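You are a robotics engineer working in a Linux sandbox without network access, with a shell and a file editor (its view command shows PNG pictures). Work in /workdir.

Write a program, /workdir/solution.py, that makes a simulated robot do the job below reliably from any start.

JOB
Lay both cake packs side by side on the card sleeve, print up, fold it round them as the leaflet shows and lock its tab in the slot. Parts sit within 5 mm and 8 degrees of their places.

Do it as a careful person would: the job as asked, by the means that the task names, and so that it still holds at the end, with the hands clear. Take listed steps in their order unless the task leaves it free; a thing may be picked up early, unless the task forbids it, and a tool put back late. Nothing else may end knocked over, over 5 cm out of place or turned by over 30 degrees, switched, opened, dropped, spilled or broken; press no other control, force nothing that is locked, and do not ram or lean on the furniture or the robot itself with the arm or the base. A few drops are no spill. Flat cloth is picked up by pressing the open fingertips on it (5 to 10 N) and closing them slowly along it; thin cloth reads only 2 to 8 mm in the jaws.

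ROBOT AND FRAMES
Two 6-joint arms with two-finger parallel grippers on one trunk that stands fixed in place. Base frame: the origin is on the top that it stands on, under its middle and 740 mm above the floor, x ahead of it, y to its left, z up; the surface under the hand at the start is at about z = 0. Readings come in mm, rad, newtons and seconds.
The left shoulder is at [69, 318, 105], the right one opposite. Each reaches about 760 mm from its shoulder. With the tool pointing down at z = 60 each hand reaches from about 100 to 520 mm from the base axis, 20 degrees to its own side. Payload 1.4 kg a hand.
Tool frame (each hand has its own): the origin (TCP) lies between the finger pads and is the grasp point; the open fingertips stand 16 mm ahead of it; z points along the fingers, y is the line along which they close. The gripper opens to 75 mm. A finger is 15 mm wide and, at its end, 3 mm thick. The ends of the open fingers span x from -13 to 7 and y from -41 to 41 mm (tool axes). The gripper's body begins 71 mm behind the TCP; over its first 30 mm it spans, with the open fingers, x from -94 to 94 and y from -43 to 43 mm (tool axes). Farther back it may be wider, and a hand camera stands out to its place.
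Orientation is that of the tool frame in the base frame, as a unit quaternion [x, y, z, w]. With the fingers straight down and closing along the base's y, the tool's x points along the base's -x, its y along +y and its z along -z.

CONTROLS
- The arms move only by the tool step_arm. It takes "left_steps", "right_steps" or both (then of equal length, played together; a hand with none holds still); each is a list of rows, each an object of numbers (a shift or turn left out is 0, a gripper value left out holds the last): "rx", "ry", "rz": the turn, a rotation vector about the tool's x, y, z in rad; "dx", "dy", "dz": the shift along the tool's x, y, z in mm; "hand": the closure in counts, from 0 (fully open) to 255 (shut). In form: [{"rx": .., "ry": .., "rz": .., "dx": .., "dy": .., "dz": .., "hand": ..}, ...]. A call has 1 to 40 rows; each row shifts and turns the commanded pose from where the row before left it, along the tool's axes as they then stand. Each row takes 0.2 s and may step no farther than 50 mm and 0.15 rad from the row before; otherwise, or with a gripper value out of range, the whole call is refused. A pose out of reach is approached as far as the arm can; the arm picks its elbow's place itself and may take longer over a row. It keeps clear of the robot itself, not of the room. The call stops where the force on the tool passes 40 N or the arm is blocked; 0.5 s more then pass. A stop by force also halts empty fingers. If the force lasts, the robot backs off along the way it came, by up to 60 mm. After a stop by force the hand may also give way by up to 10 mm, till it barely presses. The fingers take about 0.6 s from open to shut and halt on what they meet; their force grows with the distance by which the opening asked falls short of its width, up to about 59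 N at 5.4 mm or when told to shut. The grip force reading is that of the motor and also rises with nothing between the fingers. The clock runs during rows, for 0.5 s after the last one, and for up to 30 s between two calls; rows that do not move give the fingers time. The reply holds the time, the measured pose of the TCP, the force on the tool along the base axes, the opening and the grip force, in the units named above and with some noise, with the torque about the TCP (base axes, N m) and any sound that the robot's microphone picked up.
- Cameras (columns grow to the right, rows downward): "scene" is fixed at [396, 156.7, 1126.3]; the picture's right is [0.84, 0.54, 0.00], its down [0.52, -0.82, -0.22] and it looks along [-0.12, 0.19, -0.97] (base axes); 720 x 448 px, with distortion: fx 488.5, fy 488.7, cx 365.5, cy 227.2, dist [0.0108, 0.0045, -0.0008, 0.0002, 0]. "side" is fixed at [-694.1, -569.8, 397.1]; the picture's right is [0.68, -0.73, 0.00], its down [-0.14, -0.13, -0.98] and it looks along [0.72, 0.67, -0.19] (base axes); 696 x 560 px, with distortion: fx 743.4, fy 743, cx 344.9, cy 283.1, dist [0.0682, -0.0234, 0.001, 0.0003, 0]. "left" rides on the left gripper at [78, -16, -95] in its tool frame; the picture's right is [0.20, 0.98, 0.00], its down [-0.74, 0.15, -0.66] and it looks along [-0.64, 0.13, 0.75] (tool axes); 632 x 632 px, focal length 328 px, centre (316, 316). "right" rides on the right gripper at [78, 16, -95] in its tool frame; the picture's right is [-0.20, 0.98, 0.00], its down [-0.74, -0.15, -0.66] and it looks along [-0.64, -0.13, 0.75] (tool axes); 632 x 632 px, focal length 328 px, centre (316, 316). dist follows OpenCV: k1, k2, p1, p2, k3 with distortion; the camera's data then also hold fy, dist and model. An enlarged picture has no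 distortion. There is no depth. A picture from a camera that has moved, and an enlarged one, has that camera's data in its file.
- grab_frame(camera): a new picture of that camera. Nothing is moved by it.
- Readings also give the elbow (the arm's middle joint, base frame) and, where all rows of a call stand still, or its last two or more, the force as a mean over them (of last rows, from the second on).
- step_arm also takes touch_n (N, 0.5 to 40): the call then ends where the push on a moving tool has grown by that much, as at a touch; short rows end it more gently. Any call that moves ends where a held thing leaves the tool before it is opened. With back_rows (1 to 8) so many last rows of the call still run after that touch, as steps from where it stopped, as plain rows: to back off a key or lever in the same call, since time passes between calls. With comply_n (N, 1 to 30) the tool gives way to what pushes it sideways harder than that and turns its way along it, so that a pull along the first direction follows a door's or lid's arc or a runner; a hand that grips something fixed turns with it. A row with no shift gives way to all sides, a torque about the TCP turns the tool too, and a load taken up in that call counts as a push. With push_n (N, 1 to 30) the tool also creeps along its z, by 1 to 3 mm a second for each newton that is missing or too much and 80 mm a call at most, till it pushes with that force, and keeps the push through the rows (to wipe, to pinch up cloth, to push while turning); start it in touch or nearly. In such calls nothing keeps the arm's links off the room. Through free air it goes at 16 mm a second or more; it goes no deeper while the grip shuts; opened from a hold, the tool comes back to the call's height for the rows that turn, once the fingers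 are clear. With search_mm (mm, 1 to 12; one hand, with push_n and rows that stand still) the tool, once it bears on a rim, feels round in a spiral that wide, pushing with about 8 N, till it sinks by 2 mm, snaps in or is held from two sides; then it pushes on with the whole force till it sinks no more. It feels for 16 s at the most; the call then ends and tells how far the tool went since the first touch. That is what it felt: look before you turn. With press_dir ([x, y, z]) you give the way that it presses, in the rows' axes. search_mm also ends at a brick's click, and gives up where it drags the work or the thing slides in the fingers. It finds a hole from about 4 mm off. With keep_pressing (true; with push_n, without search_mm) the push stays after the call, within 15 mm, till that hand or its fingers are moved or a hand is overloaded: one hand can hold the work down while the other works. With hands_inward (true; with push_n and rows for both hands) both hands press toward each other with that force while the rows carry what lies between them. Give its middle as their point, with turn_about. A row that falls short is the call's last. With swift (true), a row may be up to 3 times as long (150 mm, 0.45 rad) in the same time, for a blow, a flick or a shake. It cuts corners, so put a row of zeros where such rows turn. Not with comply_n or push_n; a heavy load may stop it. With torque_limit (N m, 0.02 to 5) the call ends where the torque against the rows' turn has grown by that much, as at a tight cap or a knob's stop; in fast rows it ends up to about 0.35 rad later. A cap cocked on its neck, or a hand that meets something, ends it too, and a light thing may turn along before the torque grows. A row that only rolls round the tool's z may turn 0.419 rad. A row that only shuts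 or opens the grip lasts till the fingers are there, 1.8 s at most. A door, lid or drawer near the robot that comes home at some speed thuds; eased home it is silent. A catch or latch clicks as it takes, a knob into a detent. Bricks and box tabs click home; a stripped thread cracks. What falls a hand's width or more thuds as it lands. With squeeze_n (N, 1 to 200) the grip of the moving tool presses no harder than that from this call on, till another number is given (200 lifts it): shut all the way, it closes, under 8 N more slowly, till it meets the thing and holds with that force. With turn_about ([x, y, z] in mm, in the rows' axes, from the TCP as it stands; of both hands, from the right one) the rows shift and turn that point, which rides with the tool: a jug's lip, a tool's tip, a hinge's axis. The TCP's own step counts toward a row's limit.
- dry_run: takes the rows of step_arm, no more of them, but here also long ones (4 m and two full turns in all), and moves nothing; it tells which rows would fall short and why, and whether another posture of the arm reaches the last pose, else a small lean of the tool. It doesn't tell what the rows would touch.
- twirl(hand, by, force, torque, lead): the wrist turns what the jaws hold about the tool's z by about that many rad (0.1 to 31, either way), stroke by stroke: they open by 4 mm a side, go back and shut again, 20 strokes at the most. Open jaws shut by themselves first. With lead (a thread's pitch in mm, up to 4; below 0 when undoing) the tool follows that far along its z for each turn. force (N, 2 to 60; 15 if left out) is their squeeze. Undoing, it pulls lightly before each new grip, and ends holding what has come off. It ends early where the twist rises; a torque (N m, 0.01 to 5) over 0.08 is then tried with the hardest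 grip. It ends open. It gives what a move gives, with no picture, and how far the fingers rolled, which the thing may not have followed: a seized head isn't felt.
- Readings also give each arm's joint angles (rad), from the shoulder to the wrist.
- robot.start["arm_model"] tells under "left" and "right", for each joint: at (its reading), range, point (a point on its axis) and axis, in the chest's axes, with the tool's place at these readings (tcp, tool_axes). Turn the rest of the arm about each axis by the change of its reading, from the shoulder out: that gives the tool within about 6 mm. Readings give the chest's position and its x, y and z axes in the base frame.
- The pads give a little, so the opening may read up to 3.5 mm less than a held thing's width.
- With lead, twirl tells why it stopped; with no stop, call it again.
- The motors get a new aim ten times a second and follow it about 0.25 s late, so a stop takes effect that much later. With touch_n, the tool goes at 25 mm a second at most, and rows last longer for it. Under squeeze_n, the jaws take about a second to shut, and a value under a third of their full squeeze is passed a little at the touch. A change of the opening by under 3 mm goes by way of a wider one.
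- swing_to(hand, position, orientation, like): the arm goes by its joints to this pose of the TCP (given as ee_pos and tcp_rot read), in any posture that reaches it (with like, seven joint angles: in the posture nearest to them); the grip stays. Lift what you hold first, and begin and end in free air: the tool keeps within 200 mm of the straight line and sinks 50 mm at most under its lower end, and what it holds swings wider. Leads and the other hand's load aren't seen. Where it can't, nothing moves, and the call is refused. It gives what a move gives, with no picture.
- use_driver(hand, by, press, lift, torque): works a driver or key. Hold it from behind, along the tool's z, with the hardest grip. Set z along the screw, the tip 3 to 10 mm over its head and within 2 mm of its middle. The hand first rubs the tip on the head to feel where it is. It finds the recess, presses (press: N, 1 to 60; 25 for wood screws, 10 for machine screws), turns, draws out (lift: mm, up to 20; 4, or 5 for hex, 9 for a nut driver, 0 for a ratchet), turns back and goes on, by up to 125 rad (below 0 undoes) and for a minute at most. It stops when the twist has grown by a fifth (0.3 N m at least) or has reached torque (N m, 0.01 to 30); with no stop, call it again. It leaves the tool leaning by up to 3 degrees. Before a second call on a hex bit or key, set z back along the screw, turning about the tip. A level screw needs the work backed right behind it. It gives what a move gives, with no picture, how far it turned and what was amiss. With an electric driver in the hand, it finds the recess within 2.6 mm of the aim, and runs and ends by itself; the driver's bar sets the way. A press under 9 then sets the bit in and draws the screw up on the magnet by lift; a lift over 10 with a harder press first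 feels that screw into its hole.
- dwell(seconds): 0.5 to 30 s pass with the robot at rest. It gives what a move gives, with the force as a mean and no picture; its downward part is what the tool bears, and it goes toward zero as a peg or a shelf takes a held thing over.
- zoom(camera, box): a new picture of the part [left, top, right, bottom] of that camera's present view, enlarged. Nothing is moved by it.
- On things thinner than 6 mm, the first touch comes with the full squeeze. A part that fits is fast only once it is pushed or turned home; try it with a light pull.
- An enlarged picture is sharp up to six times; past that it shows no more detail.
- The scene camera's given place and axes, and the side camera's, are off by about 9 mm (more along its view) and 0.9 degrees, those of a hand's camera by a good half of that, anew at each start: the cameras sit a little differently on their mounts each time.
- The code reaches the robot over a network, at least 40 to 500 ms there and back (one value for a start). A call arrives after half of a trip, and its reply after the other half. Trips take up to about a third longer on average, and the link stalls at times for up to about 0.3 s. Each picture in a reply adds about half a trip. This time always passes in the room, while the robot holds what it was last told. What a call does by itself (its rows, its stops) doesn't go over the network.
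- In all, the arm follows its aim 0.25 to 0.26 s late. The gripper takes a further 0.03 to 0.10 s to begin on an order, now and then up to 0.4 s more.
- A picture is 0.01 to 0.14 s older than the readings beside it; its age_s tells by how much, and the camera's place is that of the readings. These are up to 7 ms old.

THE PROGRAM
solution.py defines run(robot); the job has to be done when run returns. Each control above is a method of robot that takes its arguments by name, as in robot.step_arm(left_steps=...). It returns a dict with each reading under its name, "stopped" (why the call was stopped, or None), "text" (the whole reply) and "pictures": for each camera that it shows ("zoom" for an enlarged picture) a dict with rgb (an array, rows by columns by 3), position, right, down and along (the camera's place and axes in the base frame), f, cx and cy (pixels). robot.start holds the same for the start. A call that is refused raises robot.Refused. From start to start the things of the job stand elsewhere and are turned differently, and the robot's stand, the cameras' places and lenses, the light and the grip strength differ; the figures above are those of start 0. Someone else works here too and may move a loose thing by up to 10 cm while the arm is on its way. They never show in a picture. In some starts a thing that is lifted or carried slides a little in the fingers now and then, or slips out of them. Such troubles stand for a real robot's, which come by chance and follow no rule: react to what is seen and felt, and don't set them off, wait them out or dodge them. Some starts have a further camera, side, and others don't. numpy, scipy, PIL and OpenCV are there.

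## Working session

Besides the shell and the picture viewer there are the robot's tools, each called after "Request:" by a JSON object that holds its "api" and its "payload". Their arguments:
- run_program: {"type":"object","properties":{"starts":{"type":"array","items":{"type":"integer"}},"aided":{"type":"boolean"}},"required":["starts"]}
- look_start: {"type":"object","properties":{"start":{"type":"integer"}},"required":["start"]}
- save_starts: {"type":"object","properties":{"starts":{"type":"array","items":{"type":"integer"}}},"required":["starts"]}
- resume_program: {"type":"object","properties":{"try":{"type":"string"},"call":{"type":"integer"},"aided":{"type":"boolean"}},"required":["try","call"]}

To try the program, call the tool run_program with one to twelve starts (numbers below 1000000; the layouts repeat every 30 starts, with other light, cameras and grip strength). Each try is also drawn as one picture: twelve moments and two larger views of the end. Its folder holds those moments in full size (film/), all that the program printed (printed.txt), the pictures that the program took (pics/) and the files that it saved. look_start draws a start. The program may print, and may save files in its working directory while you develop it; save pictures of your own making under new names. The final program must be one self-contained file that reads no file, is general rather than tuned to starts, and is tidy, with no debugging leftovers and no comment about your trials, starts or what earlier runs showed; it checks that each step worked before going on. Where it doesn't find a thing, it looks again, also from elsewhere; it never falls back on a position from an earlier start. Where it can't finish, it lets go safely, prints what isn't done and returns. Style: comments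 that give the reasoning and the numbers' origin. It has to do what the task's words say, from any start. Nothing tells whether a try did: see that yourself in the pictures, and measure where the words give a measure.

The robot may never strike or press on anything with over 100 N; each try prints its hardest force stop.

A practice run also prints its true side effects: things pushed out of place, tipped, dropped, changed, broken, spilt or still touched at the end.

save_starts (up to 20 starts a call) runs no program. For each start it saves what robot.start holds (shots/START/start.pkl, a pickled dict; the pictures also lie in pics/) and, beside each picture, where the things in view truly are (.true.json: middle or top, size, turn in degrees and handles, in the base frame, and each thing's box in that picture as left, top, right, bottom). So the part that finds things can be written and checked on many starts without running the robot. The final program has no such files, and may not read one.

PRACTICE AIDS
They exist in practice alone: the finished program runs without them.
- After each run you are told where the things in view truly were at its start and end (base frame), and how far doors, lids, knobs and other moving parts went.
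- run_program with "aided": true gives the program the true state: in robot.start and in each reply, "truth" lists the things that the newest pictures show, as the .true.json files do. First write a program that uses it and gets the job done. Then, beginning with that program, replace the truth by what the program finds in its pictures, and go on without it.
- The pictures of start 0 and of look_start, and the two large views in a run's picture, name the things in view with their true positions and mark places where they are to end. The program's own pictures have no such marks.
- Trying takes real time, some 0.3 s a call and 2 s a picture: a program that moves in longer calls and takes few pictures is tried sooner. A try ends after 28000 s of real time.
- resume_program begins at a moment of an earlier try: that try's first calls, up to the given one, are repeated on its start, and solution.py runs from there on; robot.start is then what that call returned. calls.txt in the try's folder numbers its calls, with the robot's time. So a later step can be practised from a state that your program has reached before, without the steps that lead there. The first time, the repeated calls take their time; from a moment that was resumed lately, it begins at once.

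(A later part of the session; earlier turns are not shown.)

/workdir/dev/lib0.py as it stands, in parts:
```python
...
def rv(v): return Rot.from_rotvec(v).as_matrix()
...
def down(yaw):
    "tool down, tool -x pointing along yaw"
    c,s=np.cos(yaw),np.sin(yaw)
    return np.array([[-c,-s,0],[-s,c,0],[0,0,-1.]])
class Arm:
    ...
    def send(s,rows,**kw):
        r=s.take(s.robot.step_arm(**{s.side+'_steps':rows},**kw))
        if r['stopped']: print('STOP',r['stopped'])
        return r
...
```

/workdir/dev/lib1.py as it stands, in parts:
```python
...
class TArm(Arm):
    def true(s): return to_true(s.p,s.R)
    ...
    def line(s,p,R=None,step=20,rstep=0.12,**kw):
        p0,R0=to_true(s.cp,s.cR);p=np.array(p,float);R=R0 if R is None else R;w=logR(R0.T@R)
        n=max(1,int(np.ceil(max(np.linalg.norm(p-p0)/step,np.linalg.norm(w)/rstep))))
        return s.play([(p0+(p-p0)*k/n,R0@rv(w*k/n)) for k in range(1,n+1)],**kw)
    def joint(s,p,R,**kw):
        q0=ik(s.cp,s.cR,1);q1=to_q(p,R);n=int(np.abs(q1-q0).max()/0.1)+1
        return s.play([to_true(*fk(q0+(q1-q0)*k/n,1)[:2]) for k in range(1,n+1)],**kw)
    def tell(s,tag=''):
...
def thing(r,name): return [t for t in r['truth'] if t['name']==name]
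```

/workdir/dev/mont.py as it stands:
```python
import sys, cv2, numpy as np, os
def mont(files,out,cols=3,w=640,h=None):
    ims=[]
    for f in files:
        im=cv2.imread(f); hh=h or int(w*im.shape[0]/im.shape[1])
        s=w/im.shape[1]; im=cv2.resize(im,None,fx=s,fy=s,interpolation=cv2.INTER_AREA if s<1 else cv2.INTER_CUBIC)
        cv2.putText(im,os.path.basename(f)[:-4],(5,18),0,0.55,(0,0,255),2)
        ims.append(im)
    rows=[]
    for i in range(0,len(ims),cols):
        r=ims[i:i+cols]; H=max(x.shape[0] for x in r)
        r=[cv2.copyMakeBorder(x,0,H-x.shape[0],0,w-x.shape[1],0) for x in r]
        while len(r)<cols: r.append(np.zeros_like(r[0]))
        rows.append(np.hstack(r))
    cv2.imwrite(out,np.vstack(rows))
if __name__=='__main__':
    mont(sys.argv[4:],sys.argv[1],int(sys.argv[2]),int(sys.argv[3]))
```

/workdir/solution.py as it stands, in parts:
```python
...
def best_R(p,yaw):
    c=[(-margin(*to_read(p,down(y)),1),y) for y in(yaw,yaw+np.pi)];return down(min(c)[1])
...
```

```bash
cd /workdir; d=$(ls -d runs/* | tail -1); echo $d; cut -c1-200 $d/printed.txt | head -16; tail -3 $d/calls.txt
```

```text
runs/009_start29
 t 44.4 w 74.9 lag [0.  0.  0.1] sleeve [305.0, 367.0, 1.0] -122.0 t0 tip [-13.3   7.7  41.4] F [-0.5  0.5 -1.1] top=0.0 tab=20.0 sid=0.0 P[-186, -16, 20]61/0 P[-124, 172, 20]77/0 []
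at pack t 53.4 w 74.9 lag [ 1.1  0.9 16.7] sleeve [305.0, 367.0, 1.0] -122.0 t0 tip [-187.2  -15.5   38.4] F [-0.9  0.1  7.1] top=0.0 tab=20.0 sid=0.0 P[-166, -73, 20]63/0 P[-124, 172, 20]77/0 []
grip t 59.5 w 0.0 lag [-2.9 -3.5 15.2] sleeve [305.0, 367.0, 1.0] -122.0 t0 tip [-181.2  -16.3   37.5] F [ 1.8 -0.2  5.6] top=0.0 tab=20.0 sid=0.0 P[-185, -59, 20]70/0 P[-124, 172, 20]77/0 []
lift t 61.0 w 0.0 lag [-1.   0.2  3. ] sleeve [305.0, 367.0, 1.0] -122.0 t0 tip [-185.5  -16.6   73. ] F [ 2.3 -0.8 -0.6] top=0.0 tab=20.0 sid=0.0 P[-185, -59, 20]70/0 P[-124, 172, 20]77/0 []
low t 67.7 w 0.0 lag [0.6 0.8 3.5] sleeve [305.0, 367.0, 1.0] -122.0 t0 tip [31.9  0.1 33.4] F [-0.6  0.1  0.8] top=0.0 tab=20.0 sid=0.0 P[-185, -59, 20]70/0 P[-124, 172, 20]77/0 []
down t 69.8 w 0.0 lag [-0.5  1.5  3.2] sleeve [305.0, 367.0, 1.0] -122.0 t0 tip [32.  -1.1 26.1] F [ 0.7 -1.   0.3] top=0.0 tab=20.0 sid=0.0 P[-185, -59, 20]70/0 P[-124, 172, 20]77/0 []
open t 71.6 w 54.0 lag [-0.9  1.9  1.7] sleeve [305.0, 367.0, 1.0] -122.0 t0 tip [31.9 -1.6 24.5] F [0.9 0.1 0.1] top=0.0 tab=20.0 sid=0.0 P[-185, -59, 20]70/0 P[-124, 172, 20]77/0 []
up t 73.5 w 54.0 lag [-2.5  1.6 -0.2] sleeve [305.0, 367.0, 1.0] -122.0 t0 tip [33.  -3.  63.7] F [ 0.  -0.2 -1.8] top=0.0 tab=20.0 sid=0.0 P[-185, -59, 20]70/0 P[-124, 172, 20]77/0 []
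at pack t 82.2 w 74.9 lag [-1.6  1.4  1. ] sleeve [305.0, 367.0, 1.0] -122.0 t0 tip [-124.5  170.2   23. ] F [-0.5  1.2  0.4] top=0.0 tab=20.0 sid=0.0 P[-185, -59, 20]70/0 P[-124, 172, 20]77/0 []
grip t 85.5 w 49.3 lag [-0.2  1.2  1.9] sleeve [305.0, 367.0, 1.0] -122.0 t0 tip [-125.2  171.5   23.8] F [ 0.3 -0.1 -0.4] top=0.0 tab=20.0 sid=0.0 P[-185, -59, 20]70/0 P[-124, 172, 20]77/0 []
lift t 86.9 w 49.3 lag [14.9  3.5 -0.6] sleeve [305.0, 367.0, 1.0] -122.0 t0 tip [-135.9  183.6   68. ] F [-0.  -0.4 -1.5] top=0.0 tab=20.0 sid=0.0 P[-185, -59, 20]70/0 P[-134, 184, 62]77/4 []
low t 91.1 w 49.3 lag [ 1.7 -0.1  2.8] sleeve [305.0, 367.0, 1.0] -122.0 t0 tip [-25.9   1.5  32.7] F [-0.3  0.1 -0.4] top=0.0 tab=20.0 sid=0.0 P[-185, -59, 20]70/0 P[-26, 2, 30]90/0 []
down t 93.1 w 49.3 lag [-0.5  1.2  4.1] sleeve [305.0, 367.0, 1.0] -122.0 t0 tip [-25.8  -0.9  27. ] F [-0.4  1.5 -0.6] top=0.0 tab=20.0 sid=0.0 P[-185, -59, 20]70/0 P[-24, 1, 24]90/0 []
open t 94.6 w 54.4 lag [-0.4  0.7  4. ] sleeve [305.0, 367.0, 1.0] -122.0 t0 tip [-25.4  -0.6  27. ] F [ 0.3 -0.1 -0.5] top=-0.1 tab=20.0 sid=0.0 P[-185, -59, 20]70/0 P[-24, 1, 22]90/0 []
up t 96.4 w 54.4 lag [-1.5  1.7 -0.5] sleeve [305.0, 367.0, 1.0] -122.0 t0 tip [-25.7  -2.1  63.4] F [ 1.   0.7 -0.6] top=-0.1 tab=20.0 sid=0.0 P[-185, -59, 20]70/0 P[-24, 1, 22]90/0 []
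push t 100.5 w 39.6 lag [-1.3 -0.3 24.8] sleeve [305.0, 367.0, 1.0] -122.0 t0 tip [-63.1  -0.9  39. ] F [ 1.3  0.1 13.9] top=-0.1 tab=20.0 sid=0.1 P[-185, -59, 20]70/0 P[-24, 1, 22]90/0 []
70 110.7 s step_arm
71 111.1 s grab_frame
72 111.7 s grab_frame
```

```bash
cd /workdir; ls; ls dev runs view; wc -l dev/*.py
```

```text
dev
pics
runs
shots
solution.py
start0
view
dev:
cal1.py
cal2.py
cal3.py
cal4.py
cal_006_start29.pkl
e1.py
e2.py
e3.py
e4.py
e5.py
kin0.py
lib0.py
lib1.py
mont.py
overview.py
poses_006_start29.pkl
t.py
vis0.py

runs:
002_start1
004_start6
005_start27
006_start29
007_start29
008_start29
009_start29

view:
a.jpg
b.jpg
ov0.jpg
ov1.jpg
ov2.jpg
   31 dev/cal1.py
   51 dev/cal2.py
   33 dev/cal3.py
   39 dev/cal4.py
   17 dev/e1.py
   37 dev/e2.py
   18 dev/e3.py
   15 dev/e4.py
   23 dev/e5.py
   29 dev/kin0.py
   83 dev/lib0.py
   46 dev/lib1.py
   17 dev/mont.py
   16 dev/overview.py
   22 dev/t.py
   68 dev/vis0.py
  545 total
```

```bash
cd /workdir; cat dev/lib0.py dev/lib1.py dev/e5.py
```

```text
import time, pickle
import numpy as np, cv2
from scipy.spatial.transform import Rotation as Rot
np.set_printoptions(precision=2,suppress=True,linewidth=170)
def rv(v): return Rot.from_rotvec(v).as_matrix()
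def logR(R): return Rot.from_matrix(R).as_rotvec()
def down(yaw):
    "tool down, tool -x pointing along yaw"
    c,s=np.cos(yaw),np.sin(yaw)
    return np.array([[-c,-s,0],[-s,c,0],[0,0,-1.]])
class Arm:
    def __init__(s,robot,side):
        s.robot,s.side=robot,side; s.take(robot.start); s.cp,s.cR=s.p.copy(),s.R.copy()
    def take(s,r):
        k=s.side+'_'
        s.r=r; s.p=np.array(r[k+'ee_pos']); s.R=Rot.from_quat(r[k+'tcp_rot']).as_matrix(); s.q=np.array(r[k+'joint angles'])
        s.F=np.array(r[k+'contact_force']); s.w=r[k+'grip_width']
        return r
    def rows(s,p0,R0,p1,R1,step=25,rstep=0.12,n=None):
        w=logR(R0.T@R1)
        n=n or max(1,int(np.ceil(max(np.linalg.norm(p1-p0)/step,np.linalg.norm(w)/rstep))))
        out=[]
        for i in range(n):
            d=(R0@rv(w*i/n)).T@(p1-p0)/n
            out.append(dict(zip(('dx','dy','dz','rx','ry','rz'),map(float,list(d)+list(w/n)))))
        return out
    def send(s,rows,**kw):
        r=s.take(s.robot.step_arm(**{s.side+'_steps':rows},**kw))
        if r['stopped']: print('STOP',r['stopped'])
        return r
    def go(s,p,R=None,step=25,rstep=0.12,hand=None,**kw):
        p=np.array(p,float); R=s.cR if R is None else R
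        rows=s.rows(s.cp,s.cR,p,R,step,rstep)
        if hand is not None: rows[0]['hand']=hand
        for i in range(0,len(rows),40): r=s.send(rows[i:i+40],**kw)
        s.cp,s.cR=p,R
        return r
    def show(s,tag=''):
        print(tag,'t',s.r['time_s'],'p',s.p,'err',s.p-s.cp,'rerr',np.degrees(logR(s.R@s.cR.T)),'F',s.F,'w',s.w,'q',s.q)
def Rx(a): return rv([a,0,0])
def Ry(a): return rv([0,a,0])
def Rz(a): return rv([0,0,a])
LO=np.array([-2.583,-1.536,0.035,-1.536,0.035,-2.059]);HI=np.array([3.019,2.059,3.054,1.536,3.107,2.059])
R0T=np.array([[0,0,1.],[0,1,0],[-1,0,0]])
def fk(q,sg):
    "q: six joints; sg=+1 left"
    R=Rz(-sg*q[0]); p=np.array([60,300.*sg,105])+R@[20,0,0]; P=[p]
    R=R@Ry(q[1]); p=p+R@[0,0,264]; P.append(p)
    R=R@Ry(q[2]-np.pi/2); p=p+R@[245,0,60]; P.append(p)
    R=R@Ry(q[3]); p=p+R@[74,0,0]; P.append(p)
    R=R@Rz(sg*(q[4]-np.pi/2))@Rx(-sg*q[5])@R0T
    return p+R@[44,0,166.3],R,P
def ik(p,R,sg):
    W=np.asarray(p,float)-R@[44,0,166.3]-[60,300*sg,105]
    t1=np.arctan2(W[1],W[0]); Rl=Rz(-t1)@R; z=Rl[:,2]
    t5=np.arcsin(np.clip(z[1],-1,1)); ph=np.arctan2(-z[2],z[0])
    if ph<-1.5: ph+=2*np.pi
    M=(Ry(ph)@Rz(t5)).T@Rl@R0T.T; t6=np.arctan2(M[2,1],M[1,1])
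    r=np.hypot(W[0],W[1])-20-74*np.cos(ph); h=W[2]+74*np.sin(ph)
    L1,L2=264,np.hypot(245,60); d=np.hypot(r,h)
    if d>L1+L2-0.5 or d<30: return None
    q2=np.arctan2(r,h)-np.arccos((L1*L1+d*d-L2*L2)/(2*L1*d))
    q3=np.pi-np.arccos((L1*L1+L2*L2-d*d)/(2*L1*L2))+np.arctan2(60,245)
    return np.array([-sg*t1,q2,q3,ph-q2-q3+np.pi/2,np.pi/2+sg*t5,-sg*t6])
def margin(p,R,sg):
    q=ik(p,R,sg)
    return -9 if q is None else min((q-LO).min(),(HI-q).min())
def project(c,P):
    P=np.atleast_2d(P)-c['position']; z=P@c['along']; x=P@c['right']/z; y=P@c['down']/z
    if 'dist' in c and c['dist'] is not None:
        k1,k2,p1,p2,k3=c['dist']; r2=x*x+y*y; g=1+r2*(k1+r2*(k2+r2*k3))
        x,y=x*g+2*p1*x*y+p2*(r2+2*x*x),y*g+p1*(r2+2*y*y)+2*p2*x*y
    return np.stack([c['f']*x+c['cx'],c.get('fy',c['f'])*y+c['cy']],1)
def zoom_on(robot,cam,P,pad=10):
    c=robot.start['pictures'][cam] if isinstance(cam,str) else None
    uv=project(c,P); H,W=c['rgb'].shape[:2]
    lo=np.maximum(uv.min(0)-pad,0);hi=np.minimum(uv.max(0)+pad,[W,H])
    return robot.zoom(camera=cam,box=[int(lo[0]),int(lo[1]),int(hi[0]),int(hi[1])])
def swing(a,p,R):
    r=a.robot.swing_to(hand=a.side,position=list(map(float,p)),orientation=Rot.from_matrix(R).as_quat().tolist()); a.take(r); a.cp,a.cR=np.array(p,float),R
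    if r['stopped']: print('STOP swing',r['stopped'])
    return r
def box_around(p,h): return np.array([[i,j,k] for i in(-h,h) for j in(-h,h) for k in(-h,h)])+p
CAL=dict(dq=np.radians([-1.37,-0.24,-0.56,6.18,-4.67,-1.44]),shift=np.array([23.45,4.3,-7.08]),g=np.radians([0,0.05,-0.4,1.43,0.81,0]),G0=np.array([0,5.9,5.06,0.14,0.06,0]))
def axes(q):
    p,R,P=fk(q,1); y=Rz(-q[0])@[0,1,0]; ph=q[1]+q[2]+q[3]-np.pi/2
    return p,R,[np.array([60,300,0.])]+P+[P[3]],[np.array([0,0,-1.]),y,y,y,Rz(-q[0])@Ry(ph)@[0,0,1],-R[:,2]]
def grav(q):
    p,R,P,A=axes(q)
    ms=[(1.47,(P[1]+P[2])/2,1),(0.98,(P[2]+P[3])/2,2),(0.47,(P[3]+P[4])/2,3),(0.4,P[4],4),(0.65,P[4]+R[:,2]*60,5)]
    return np.array([sum(m*9.81e-3*(np.cross(c-P[j],[0,0,-1])@A[j]) for m,c,k in ms if k>=j) for j in range(6)])
def to_true(p,R):
    q=ik(p,R,1);p,R,_=fk(q+CAL['dq']+CAL['g']*(grav(q)-CAL['G0']),1);return p+CAL['shift'],R
def to_q(p,R):
    qt=ik(np.array(p)-CAL['shift'],R,1);q=qt-CAL['dq']
    return q-CAL['g']*(grav(q)-CAL['G0'])
def to_read(p,R): return fk(to_q(p,R),1)[:2]
class TArm(Arm):
    def true(s): return to_true(s.p,s.R)
    def play(s,poses,hand=None,**kw):
        rows=[];cp,cR=s.cp,s.cR;cmds=[]
        for p,R in poses:
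            q=to_q(p,R)
            if min((q-LO).min(),(HI-q).min())<0.01: print('LIMIT',q,p)
            p,R=fk(q,1)[:2];rows+=s.rows(cp,cR,p,R,48,0.145);cp,cR=p,R
        if hand is not None: rows[0]['hand']=hand
        for i in range(0,len(rows),40):
            r=s.send(rows[i:i+40],**kw)
            if r['stopped']: s.cp,s.cR=s.p.copy(),s.R.copy();return r
        s.cp,s.cR=cp,cR
        if 'push_n' in kw: s.cp,s.cR=s.p.copy(),s.R.copy()
        return r
    def line(s,p,R=None,step=20,rstep=0.12,**kw):
        p0,R0=to_true(s.cp,s.cR);p=np.array(p,float);R=R0 if R is None else R;w=logR(R0.T@R)
        n=max(1,int(np.ceil(max(np.linalg.norm(p-p0)/step,np.linalg.norm(w)/rstep))))
        return s.play([(p0+(p-p0)*k/n,R0@rv(w*k/n)) for k in range(1,n+1)],**kw)
    def joint(s,p,R,**kw):
        q0=ik(s.cp,s.cR,1);q1=to_q(p,R);n=int(np.abs(q1-q0).max()/0.1)+1
        return s.play([to_true(*fk(q0+(q1-q0)*k/n,1)[:2]) for k in range(1,n+1)],**kw)
    def tell(s,tag=''):
        p,R=s.true();T=s.r.get('truth') or []
        sl=[t for t in T if t['name']=='card sleeve'];out=''
        if sl:
            sl=sl[0];Rs=Rz(np.radians(sl['yaw']));s.S=(np.r_[sl['centre'][:2],0.],Rs);loc=lambda P:Rs.T@(P-s.S[0])
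            out=f"sleeve {sl['centre']} {sl['yaw']} t{sl['tilt']} tip {loc(p+R@[0,0,16]).round(1)} F {(Rs.T@s.F).round(1)} "
            out+=' '.join(f"{t['name'][12:15]}={t['now']}" for t in sorted(T,key=lambda t:t['name'],reverse=True) if 'now' in t)
            out+=' '+' '.join(f"P{loc(np.array(t['centre'])).round().astype(int).tolist()}{(t['yaw']-sl['yaw'])%180:.0f}/{t['tilt']}" for t in T if t['name']=='cake pack')
        print(tag,'t',s.r['time_s'],'w',s.w,'lag',(s.p-s.cp).round(1),out,[l for l in s.r['text'].split('\n') if not l.startswith(('left','right','chest','time'))])
def thing(r,name): return [t for t in r['truth'] if t['name']==name]
def best_R(p,yaw):
    c=[(-margin(*to_read(p,down(y)),1),y) for y in(yaw,yaw+np.pi)];return down(min(c)[1])
def run(robot):
    a=TArm(robot,'left');a.send([{}]);a.tell()
    S,Rs=a.S;ys=np.arctan2(Rs[1,0],Rs[0,0])
    packs=thing(a.r,'cake pack')
    for pk,x in zip(packs,(33,-25)):
        c=np.array(pk['centre']);Rg=best_R(c,np.radians(pk['yaw']))
        c=c-Rg@[0,0,0];a.line(a.true()[0]*[1,1,0]+[0,0,80])
        a.joint(c+[0,0,55],Rg);a.line(c+[0,0,18],step=10);a.send([{}]);a.tell('at pack')
        a.send([{'hand':255},{},{}],squeeze_n=15);a.tell('grip')
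        a.line(c+[0,0,66]);a.tell('lift')
        t=S+Rs@[x,0,40];Rp=best_R(t,ys+np.pi/2)
        a.line(t+[0,0,46],Rp);a.line(t+[0,0,6]);a.tell('low');robot.grab_frame(camera='left')
        a.line(t+[0,0,-1],step=3);a.tell('down')
        a.send([{'hand':72},{},{}]);a.tell('open')
        a.line(t+[0,0,40],step=10);a.tell('up')
        a.send([{'hand':0}])
    a.line(S+Rs@[-64,0,80],hand=255);a.line(S+Rs@[-64,0,30]);a.tell('push')
    for x in (-58,-55,-53,-51,-49,-48):
        a.line(S+Rs@[x,0,30]);a.tell(x)
    a.line(S+Rs@[-60,0,30]);a.line(S+Rs@[-60,0,120]);a.tell('done')
    robot.grab_frame(camera='left');robot.grab_frame(camera='scene')
```

View /workdir/start0/pics/000_scene.png

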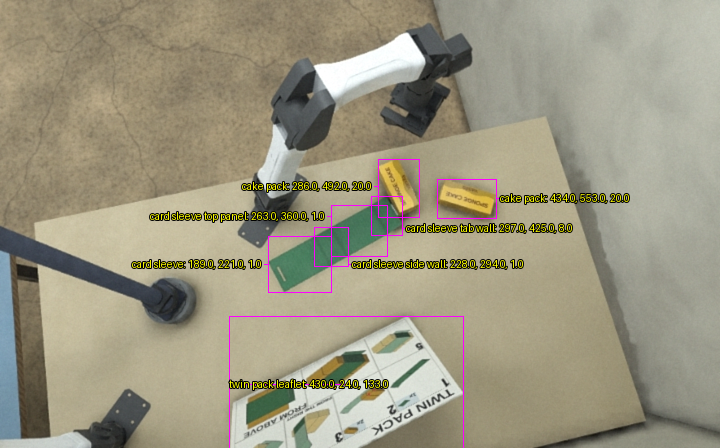

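```bash
cd /workdir; cat runs/009_start29/printed.txt | cut -c1-330; ls runs/009_start29 runs/009_start29/film; cat runs/008_start29/calls.txt | cut -c1-150 | tail -12; cat shots/29/pics/*scene*.true.json
```

```text
 t 44.4 w 74.9 lag [0.  0.  0.1] sleeve [305.0, 367.0, 1.0] -122.0 t0 tip [-13.3   7.7  41.4] F [-0.5  0.5 -1.1] top=0.0 tab=20.0 sid=0.0 P[-186, -16, 20]61/0 P[-124, 172, 20]77/0 []
at pack t 53.4 w 74.9 lag [ 1.1  0.9 16.7] sleeve [305.0, 367.0, 1.0] -122.0 t0 tip [-187.2  -15.5   38.4] F [-0.9  0.1  7.1] top=0.0 tab=20.0 sid=0.0 P[-166, -73, 20]63/0 P[-124, 172, 20]77/0 []
grip t 59.5 w 0.0 lag [-2.9 -3.5 15.2] sleeve [305.0, 367.0, 1.0] -122.0 t0 tip [-181.2  -16.3   37.5] F [ 1.8 -0.2  5.6] top=0.0 tab=20.0 sid=0.0 P[-185, -59, 20]70/0 P[-124, 172, 20]77/0 []
lift t 61.0 w 0.0 lag [-1.   0.2  3. ] sleeve [305.0, 367.0, 1.0] -122.0 t0 tip [-185.5  -16.6   73. ] F [ 2.3 -0.8 -0.6] top=0.0 tab=20.0 sid=0.0 P[-185, -59, 20]70/0 P[-124, 172, 20]77/0 []
low t 67.7 w 0.0 lag [0.6 0.8 3.5] sleeve [305.0, 367.0, 1.0] -122.0 t0 tip [31.9  0.1 33.4] F [-0.6  0.1  0.8] top=0.0 tab=20.0 sid=0.0 P[-185, -59, 20]70/0 P[-124, 172, 20]77/0 []
down t 69.8 w 0.0 lag [-0.5  1.5  3.2] sleeve [305.0, 367.0, 1.0] -122.0 t0 tip [32.  -1.1 26.1] F [ 0.7 -1.   0.3] top=0.0 tab=20.0 sid=0.0 P[-185, -59, 20]70/0 P[-124, 172, 20]77/0 []
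open t 71.6 w 54.0 lag [-0.9  1.9  1.7] sleeve [305.0, 367.0, 1.0] -122.0 t0 tip [31.9 -1.6 24.5] F [0.9 0.1 0.1] top=0.0 tab=20.0 sid=0.0 P[-185, -59, 20]70/0 P[-124, 172, 20]77/0 []
up t 73.5 w 54.0 lag [-2.5  1.6 -0.2] sleeve [305.0, 367.0, 1.0] -122.0 t0 tip [33.  -3.  63.7] F [ 0.  -0.2 -1.8] top=0.0 tab=20.0 sid=0.0 P[-185, -59, 20]70/0 P[-124, 172, 20]77/0 []
at pack t 82.2 w 74.9 lag [-1.6  1.4  1. ] sleeve [305.0, 367.0, 1.0] -122.0 t0 tip [-124.5  170.2   23. ] F [-0.5  1.2  0.4] top=0.0 tab=20.0 sid=0.0 P[-185, -59, 20]70/0 P[-124, 172, 20]77/0 []
grip t 85.5 w 49.3 lag [-0.2  1.2  1.9] sleeve [305.0, 367.0, 1.0] -122.0 t0 tip [-125.2  171.5   23.8] F [ 0.3 -0.1 -0.4] top=0.0 tab=20.0 sid=0.0 P[-185, -59, 20]70/0 P[-124, 172, 20]77/0 []
lift t 86.9 w 49.3 lag [14.9  3.5 -0.6] sleeve [305.0, 367.0, 1.0] -122.0 t0 tip [-135.9  183.6   68. ] F [-0.  -0.4 -1.5] top=0.0 tab=20.0 sid=0.0 P[-185, -59, 20]70/0 P[-134, 184, 62]77/4 []
low t 91.1 w 49.3 lag [ 1.7 -0.1  2.8] sleeve [305.0, 367.0, 1.0] -122.0 t0 tip [-25.9   1.5  32.7] F [-0.3  0.1 -0.4] top=0.0 tab=20.0 sid=0.0 P[-185, -59, 20]70/0 P[-26, 2, 30]90/0 []
down t 93.1 w 49.3 lag [-0.5  1.2  4.1] sleeve [305.0, 367.0, 1.0] -122.0 t0 tip [-25.8  -0.9  27. ] F [-0.4  1.5 -0.6] top=0.0 tab=20.0 sid=0.0 P[-185, -59, 20]70/0 P[-24, 1, 24]90/0 []
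open t 94.6 w 54.4 lag [-0.4  0.7  4. ] sleeve [305.0, 367.0, 1.0] -122.0 t0 tip [-25.4  -0.6  27. ] F [ 0.3 -0.1 -0.5] top=-0.1 tab=20.0 sid=0.0 P[-185, -59, 20]70/0 P[-24, 1, 22]90/0 []
up t 96.4 w 54.4 lag [-1.5  1.7 -0.5] sleeve [305.0, 367.0, 1.0] -122.0 t0 tip [-25.7  -2.1  63.4] F [ 1.   0.7 -0.6] top=-0.1 tab=20.0 sid=0.0 P[-185, -59, 20]70/0 P[-24, 1, 22]90/0 []
push t 100.5 w 39.6 lag [-1.3 -0.3 24.8] sleeve [305.0, 367.0, 1.0] -122.0 t0 tip [-63.1  -0.9  39. ] F [ 1.3  0.1 13.9] top=-0.1 tab=20.0 sid=0.1 P[-185, -59, 20]70/0 P[-24, 1, 22]90/0 []
-58 t 102.1 w 17.3 lag [-4.5 -4.  24.2] sleeve [305.0, 367.0, 1.0] -122.0 t0 tip [-52.2  -1.5  38.7] F [ 0.6  2.2 15.4] top=-0.1 tab=20.0 sid=0.1 P[-185, -59, 20]70/0 P[-24, 1, 22]90/0 []
-55 t 103.2 w 0.4 lag [-2.7 -2.4 25.7] sleeve [305.0, 367.0, 1.0] -122.0 t0 tip [-51.8  -0.9  39.8] F [-0.5  1.2 16.7] top=-0.1 tab=20.0 sid=0.1 P[-185, -59, 20]70/0 P[-29, 1, 27]90/13 []
-53 t 104.3 w 0.4 lag [-0.4  4.1  4.8] sleeve [279.0, 330.0, 1.0] -122.0 t0 tip [-101.7   -0.2   18.5] F [-0.8 -0.8  0. ] top=-0.0 tab=20.0 sid=-0.0 P[-230, -56, 20]70/0 P[-69, 1, 26]90/94 []
-51 t 105.5 w 0.4 lag [0.4 5.7 4.5] sleeve [279.0, 329.0, 1.0] -122.0 t0 tip [-102.3   -0.8   18.2] F [-0.3  0.4  0.7] top=-0.0 tab=20.0 sid=-0.0 P[-231, -57, 20]70/0 P[-70, 1, 26]90/94 []
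-49 t 106.6 w 0.4 lag [0.4 6.4 3. ] sleeve [278.0, 328.0, 1.0] -122.0 t0 tip [-102.3   -0.9   16.5] F [-1.   0.3 -0.1] top=-0.0 tab=20.0 sid=-0.0 P[-232, -57, 20]70/0 P[-70, 1, 26]90/94 []
-48 t 107.7 w 0.4 lag [0.1 6.8 3.2] sleeve [278.0, 328.0, 1.0] -122.0 t0 tip [-101.4   -1.2   16.8] F [-0.9  0.6  1.1] top=-0.0 tab=20.0 sid=-0.0 P[-232, -57, 20]70/0 P[-69, 1, 26]90/93 []
done t 110.7 w 0.4 lag [-1.4  3.6 -0.3] sleeve [277.0, 328.0, 1.0] -122.0 t0 tip [-110.3    0.   103.5] F [ 1.4 -0.8 -1.2] top=-0.0 tab=20.0 sid=-0.0 P[-233, -56, 20]70/0 P[-70, 1, 26]90/94 []
runs/009_start29:
calls.txt
film
film.png
pics
printed.txt
solution.py

runs/009_start29/film:
00_0s.png
01_12s.png
02_24s.png
03_30s.png
04_41s.png
05_51s.png
06_66s.png
07_79s.png
08_91s.png
09_96s.png
10_108s.png
11_112s.png
22 29.1 s step_arm
23 30.4 s step_arm
24 30.8 s zoom
25 32.4 s step_arm
26 33.9 s step_arm
27 35.4 s step_arm
28 36.9 s step_arm
29 38.3 s step_arm
30 39.8 s step_arm
31 41.3 s step_arm
32 42.8 s step_arm
33 43.1 s grab_frame
{"time_s": 0.0, "things": [{"name": "card sleeve", "centre": [228.0, 286.0, 1.0], "size": [121.0, 80.0, 2.0], "yaw": -135.0, "tilt": 0, "foot_top_z": [0.0, 2.0], "box": [296, 169, 339, 234]}, {"name": "cake pack", "centre": [390.0, 533.0, 20.0], "size": [120.0, 50.0, 40.0], "yaw": 119.0, "tilt": 0, "foot_top_z": [0.0, 40.0], "box": [313, 336, 386, 385]}, {"name": "cake pack", "centre": [517.0, 381.0, 20.0], "size": [120.0, 50.0, 40.0], "yaw": 135.0, "tilt": 0, "foot_top_z": [0.0, 40.0], "box": [204, 335, 275, 367]}, {"name": "twin pack leaflet", "centre": [391.0, 76.0, 133.0], "size": [420.0, 193.0, 265.0], "yaw": -137.0, "tilt": 0, "foot_top_z": [0.0, 265.0], "box": [70, 13, 231, 312]}, {"name": "card sleeve side wall", "centre": [170.0, 228.0, 1.0], "moves": "turns",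 "axis": [-0.71, 0.7, 0.0], "pivot": [185.0, 243.0, 1.0], "now": -0.0, "shut_open": [90.0, 0.0], "box": [296, 145, 339, 169]}]}
```

```bash
cd /workdir; ls runs/002_start1/pics runs/004_start6/pics runs/005_start27/pics | head -70; cat dev/e1.py
```

```text
runs/002_start1/pics:
000_left.json
000_left.png
000_right.json
000_right.png
000_scene.json
000_scene.png
000_side.json
000_side.png

runs/004_start6/pics:
000_left.json
000_left.png
000_right.json
000_right.png
000_scene.json
000_scene.png
000_side.json
000_side.png
001_zoom.json
001_zoom.png
002_zoom.json
002_zoom.png
003_zoom.json
003_zoom.png
004_zoom.json
004_zoom.png
005_zoom.json
005_zoom.png
006_zoom.json
006_zoom.png

runs/005_start27/pics:
000_left.json
000_left.png
000_right.json
000_right.png
000_scene.json
000_scene.png
000_side.json
000_side.png
043_left.json
043_left.png
def run(robot):
    a=Arm(robot,'left')
    t=time.time()
    r=a.send([{}]); print(r['text'], list(r['pictures']), time.time()-t); a.show('still')
    for i in range(3): a.send([{}]); a.show('still')
    a.go(a.cp+[0,0,80]); a.show('up')
    for i in range(2): a.send([{}]); a.show('still')
    a.go([330,300,190],down(0)); a.show('over'); print(a.r['text'])
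    for i in range(2): a.send([{}]); a.show('still')
    for d in ([1,0,0],[1,0,0],[1,0,0],[1,0,0],[1,0,0],[-1,0,0],[-1,0,0],[-1,0,0],[-1,0,0],[-1,0,0],[0,2,0],[0,2,0],[0,2,0],[0,-2,0],[0,-2,0],[0,-2,0],[0,0,-2],[0,0,-2],[0,0,-2],[0,0,2],[0,0,2],[0,0,2]):
        a.go(a.cp+d); a.show(str(d))
    r=robot.dry_run(left_steps=[{'dx':-400},{'dx':700}]); print(r['text'])
    r=robot.swing_to(hand='left',position=[330,300,150],orientation=Rot.from_matrix(down(0.5)).as_quat().tolist()); print(r['text']); a.take(r); a.cp=np.array([330,300,150.]);a.cR=down(0.5); a.show('swing')
    a.send([{}]); a.show('still')
    r=robot.grab_frame(camera='left'); print(r['text'],r.keys())
    r=robot.dwell(seconds=1); print(r['text'])
    print(time.time()-t)
```

```bash
cd /workdir; python dev/mont.py view/a.jpg 3 600 runs/004_start6/pics/00[1-6]_zoom.png
```

```text
(no output)
```

View /workdir/view/a.jpg

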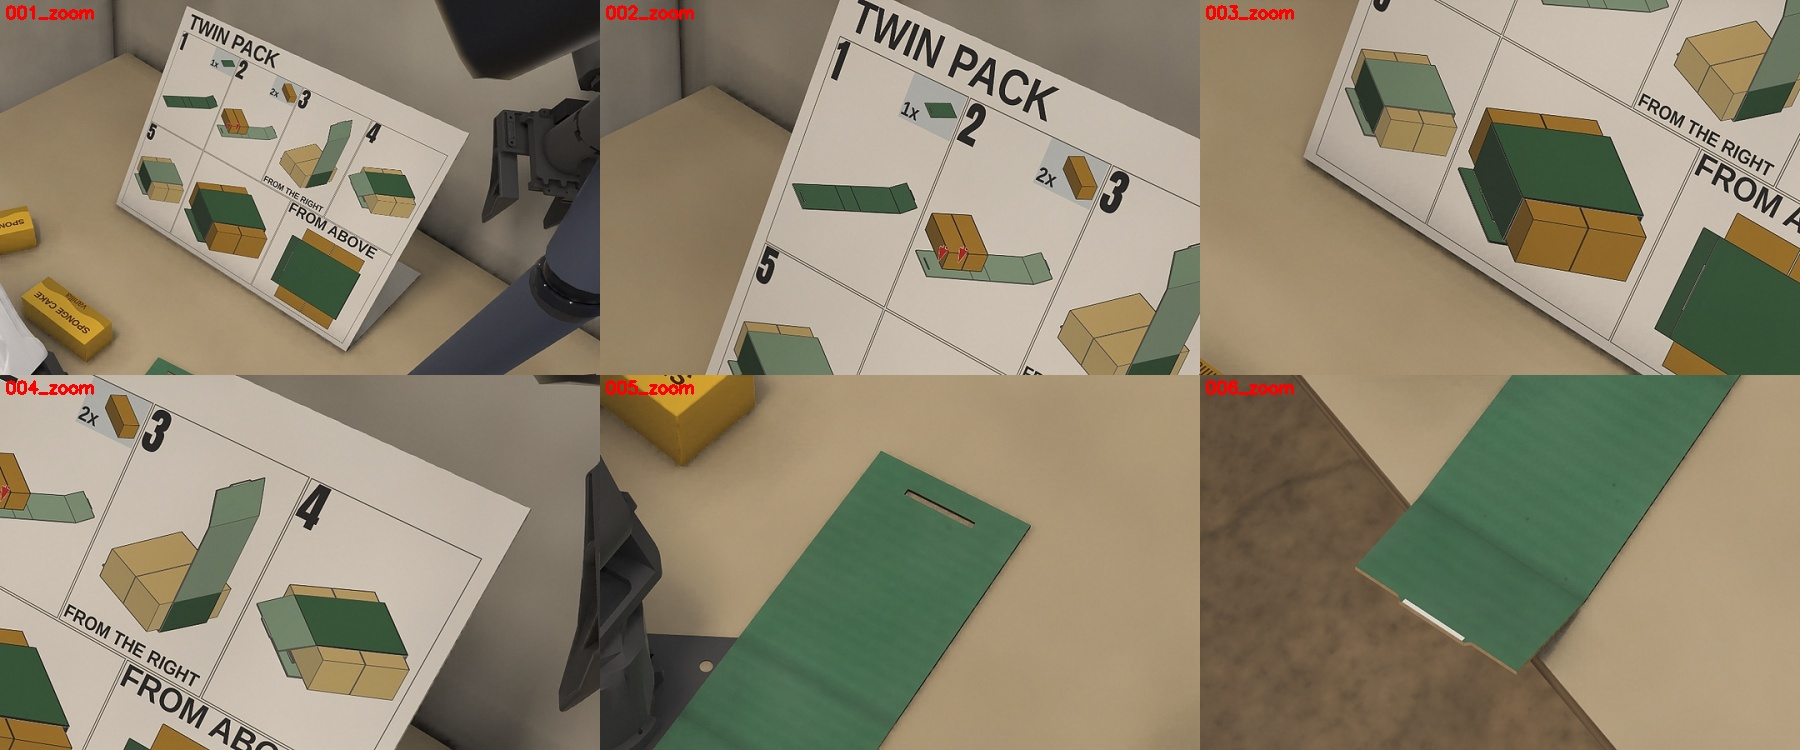

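```bash
cd /workdir; cat > dev/e6.py <<'EOF'
def run(robot):
    a=TArm(robot,'left');a.send([{}]);a.tell()
    S,Rs=a.S;ys=np.arctan2(Rs[1,0],Rs[0,0])
    packs=thing(a.r,'cake pack')
    B=np.array([60,300,0.])
    def inner(p,z):
        d=(p-B)*[1,1,0];r=np.linalg.norm(d);return B+d*min(1,360/r)+[0,0,z]
    def out(p,R,deg):
        d=(p-B)*[1,1,0];d/=np.linalg.norm(d);return rv(np.cross(d,[0,0,1])*np.radians(deg))@R
    for pk,x in zip(packs,(32.5,-26)):
        c=np.array(pk['centre']);Rg=best_R(c,np.radians(pk['yaw']))
        a.line(inner(a.true()[0],100))
        a.joint(c+[0,0,80],out(c,Rg,18));a.line(c+[0,0,52],out(c,Rg,6));a.line(c+[0,0,36],Rg,step=10);a.tell('above');a.line(c+[0,0,19],step=10);a.tell('at pack')
        a.send([{'hand':255},{},{}],squeeze_n=15);a.tell('grip')
        a.line(c+[0,0,32]);a.line(c+[0,0,80],out(c,Rg,18));a.tell('lift')
        t=S+Rs@[x,0,41];Rp=best_R(t,ys+np.pi/2)
        a.joint(t+[0,0,60],Rp);a.line(t+[0,0,10],step=10);a.tell('low');robot.grab_frame(camera='left')
        a.line(t+[0,0,-3],step=3);a.tell('down')
        a.send([{'hand':72},{},{}]);a.tell('open')
        a.line(t+[0,0,40],step=10);a.tell('up')
        a.send([{'hand':0}],squeeze_n=200)
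    Rp=down(ys+np.pi)
    a.line(S+Rs@[-70,0,90]);a.joint(S+Rs@[-70,0,90],Rp);a.line(S+Rs@[-70,0,28]);a.tell('push')
    for x in (-60,-56,-54,-52,-50):
        a.line(S+Rs@[x,0,28]);a.tell(x)
    a.line(S+Rs@[-65,0,28]);a.line(S+Rs@[-65,0,110]);a.tell('done')
    robot.grab_frame(camera='left');robot.grab_frame(camera='scene')
EOF
cat dev/lib0.py dev/lib1.py dev/e6.py > solution.py
```

```text
(no output)
```

Request:
{"api": "resume_program", "payload": {"try": "008_start29", "call": 33, "aided": true}}

```text
start 29: the program crashed; ended at 45 s after 1 calls; force stops 0; side effects: none; picture: runs/010_start29/film.png
truly, at the start (base frame, mm): card sleeve middle [228.0, 286.0, 1.0], turned -135.0 degrees; cake pack middle [390.0, 533.0, 20.0], turned 119.0 degrees; cake pack middle [517.0, 381.0, 20.0], turned 135.0 degrees; twin pack leaflet middle [391.0, 76.0, 133.0], turned -137.0 degrees; card sleeve side wall middle [170.0, 228.0, 1.0], turned to -0.0 degrees (shut 90.0, open 0.0)
truly, at the end (base frame, mm): card sleeve middle [305.0, 367.0, 1.0], turned -122.0 degrees; cake pack middle [390.0, 533.0, 20.0], turned 119.0 degrees; cake pack middle [517.0, 381.0, 20.0], turned 135.0 degrees; card sleeve side wall middle [262.0, 297.0, 1.0], turned to 0.0 degrees (shut 90.0, open 0.0); card sleeve top panel middle [222.0, 233.0, 1.0], turned to 0.0 degrees (shut 90.0, open 0.0); card sleeve tab wall middle [183.0, 171.0, 8.0], turned to 20.0 degrees (shut 90.0, open 0.0); twin pack leaflet middle [391.0, 76.0, 133.0], turned -137.0 degrees
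truly, parts that move: card sleeve side wall turns from 90 (shut) to 0 (open) degrees: -0 at the start, -0 to -0 on the way, 0 at the end; card sleeve top panel turns from 90 (shut) to 0 (open) degrees: 0 at the start, 0 to 0 on the way, 0 at the end; card sleeve tab wall turns from 90 (shut) to 0 (open) degrees: 20 at the start, 20 to 20 on the way, 20 at the end
 t 44.4 w 74.9 lag [0.  0.  0.1] sleeve [305.0, 367.0, 1.0] -122.0 t0 tip [-13.3   7.7  41.4] F [-0.5  0.5 -1.1] top=0.0 tab=20.0 sid=0.0 P[-186, -16, 20]61/0 P[-124, 172, 20]77/0 []
Traceback (most recent call last):
  File "solution.py", line 140, in run
    c=np.array(pk['centre']);Rg=best_R(c,np.radians(pk['yaw']))
                                ^^^^^^
NameError: name 'best_R' is not defined
```

```bash
cd /workdir; head -3 dev/e5.py | grep -v '^def run' >> /dev/null; python - <<'EOF'
s=open('dev/e5.py').read()
pre=s[:s.index('def run')]
open('dev/lib1.py','a').write(pre)
print(pre)
EOF
cat dev/lib0.py dev/lib1.py dev/e6.py > solution.py
```

```text
def best_R(p,yaw):
    c=[(-margin(*to_read(p,down(y)),1),y) for y in(yaw,yaw+np.pi)];return down(min(c)[1])
```

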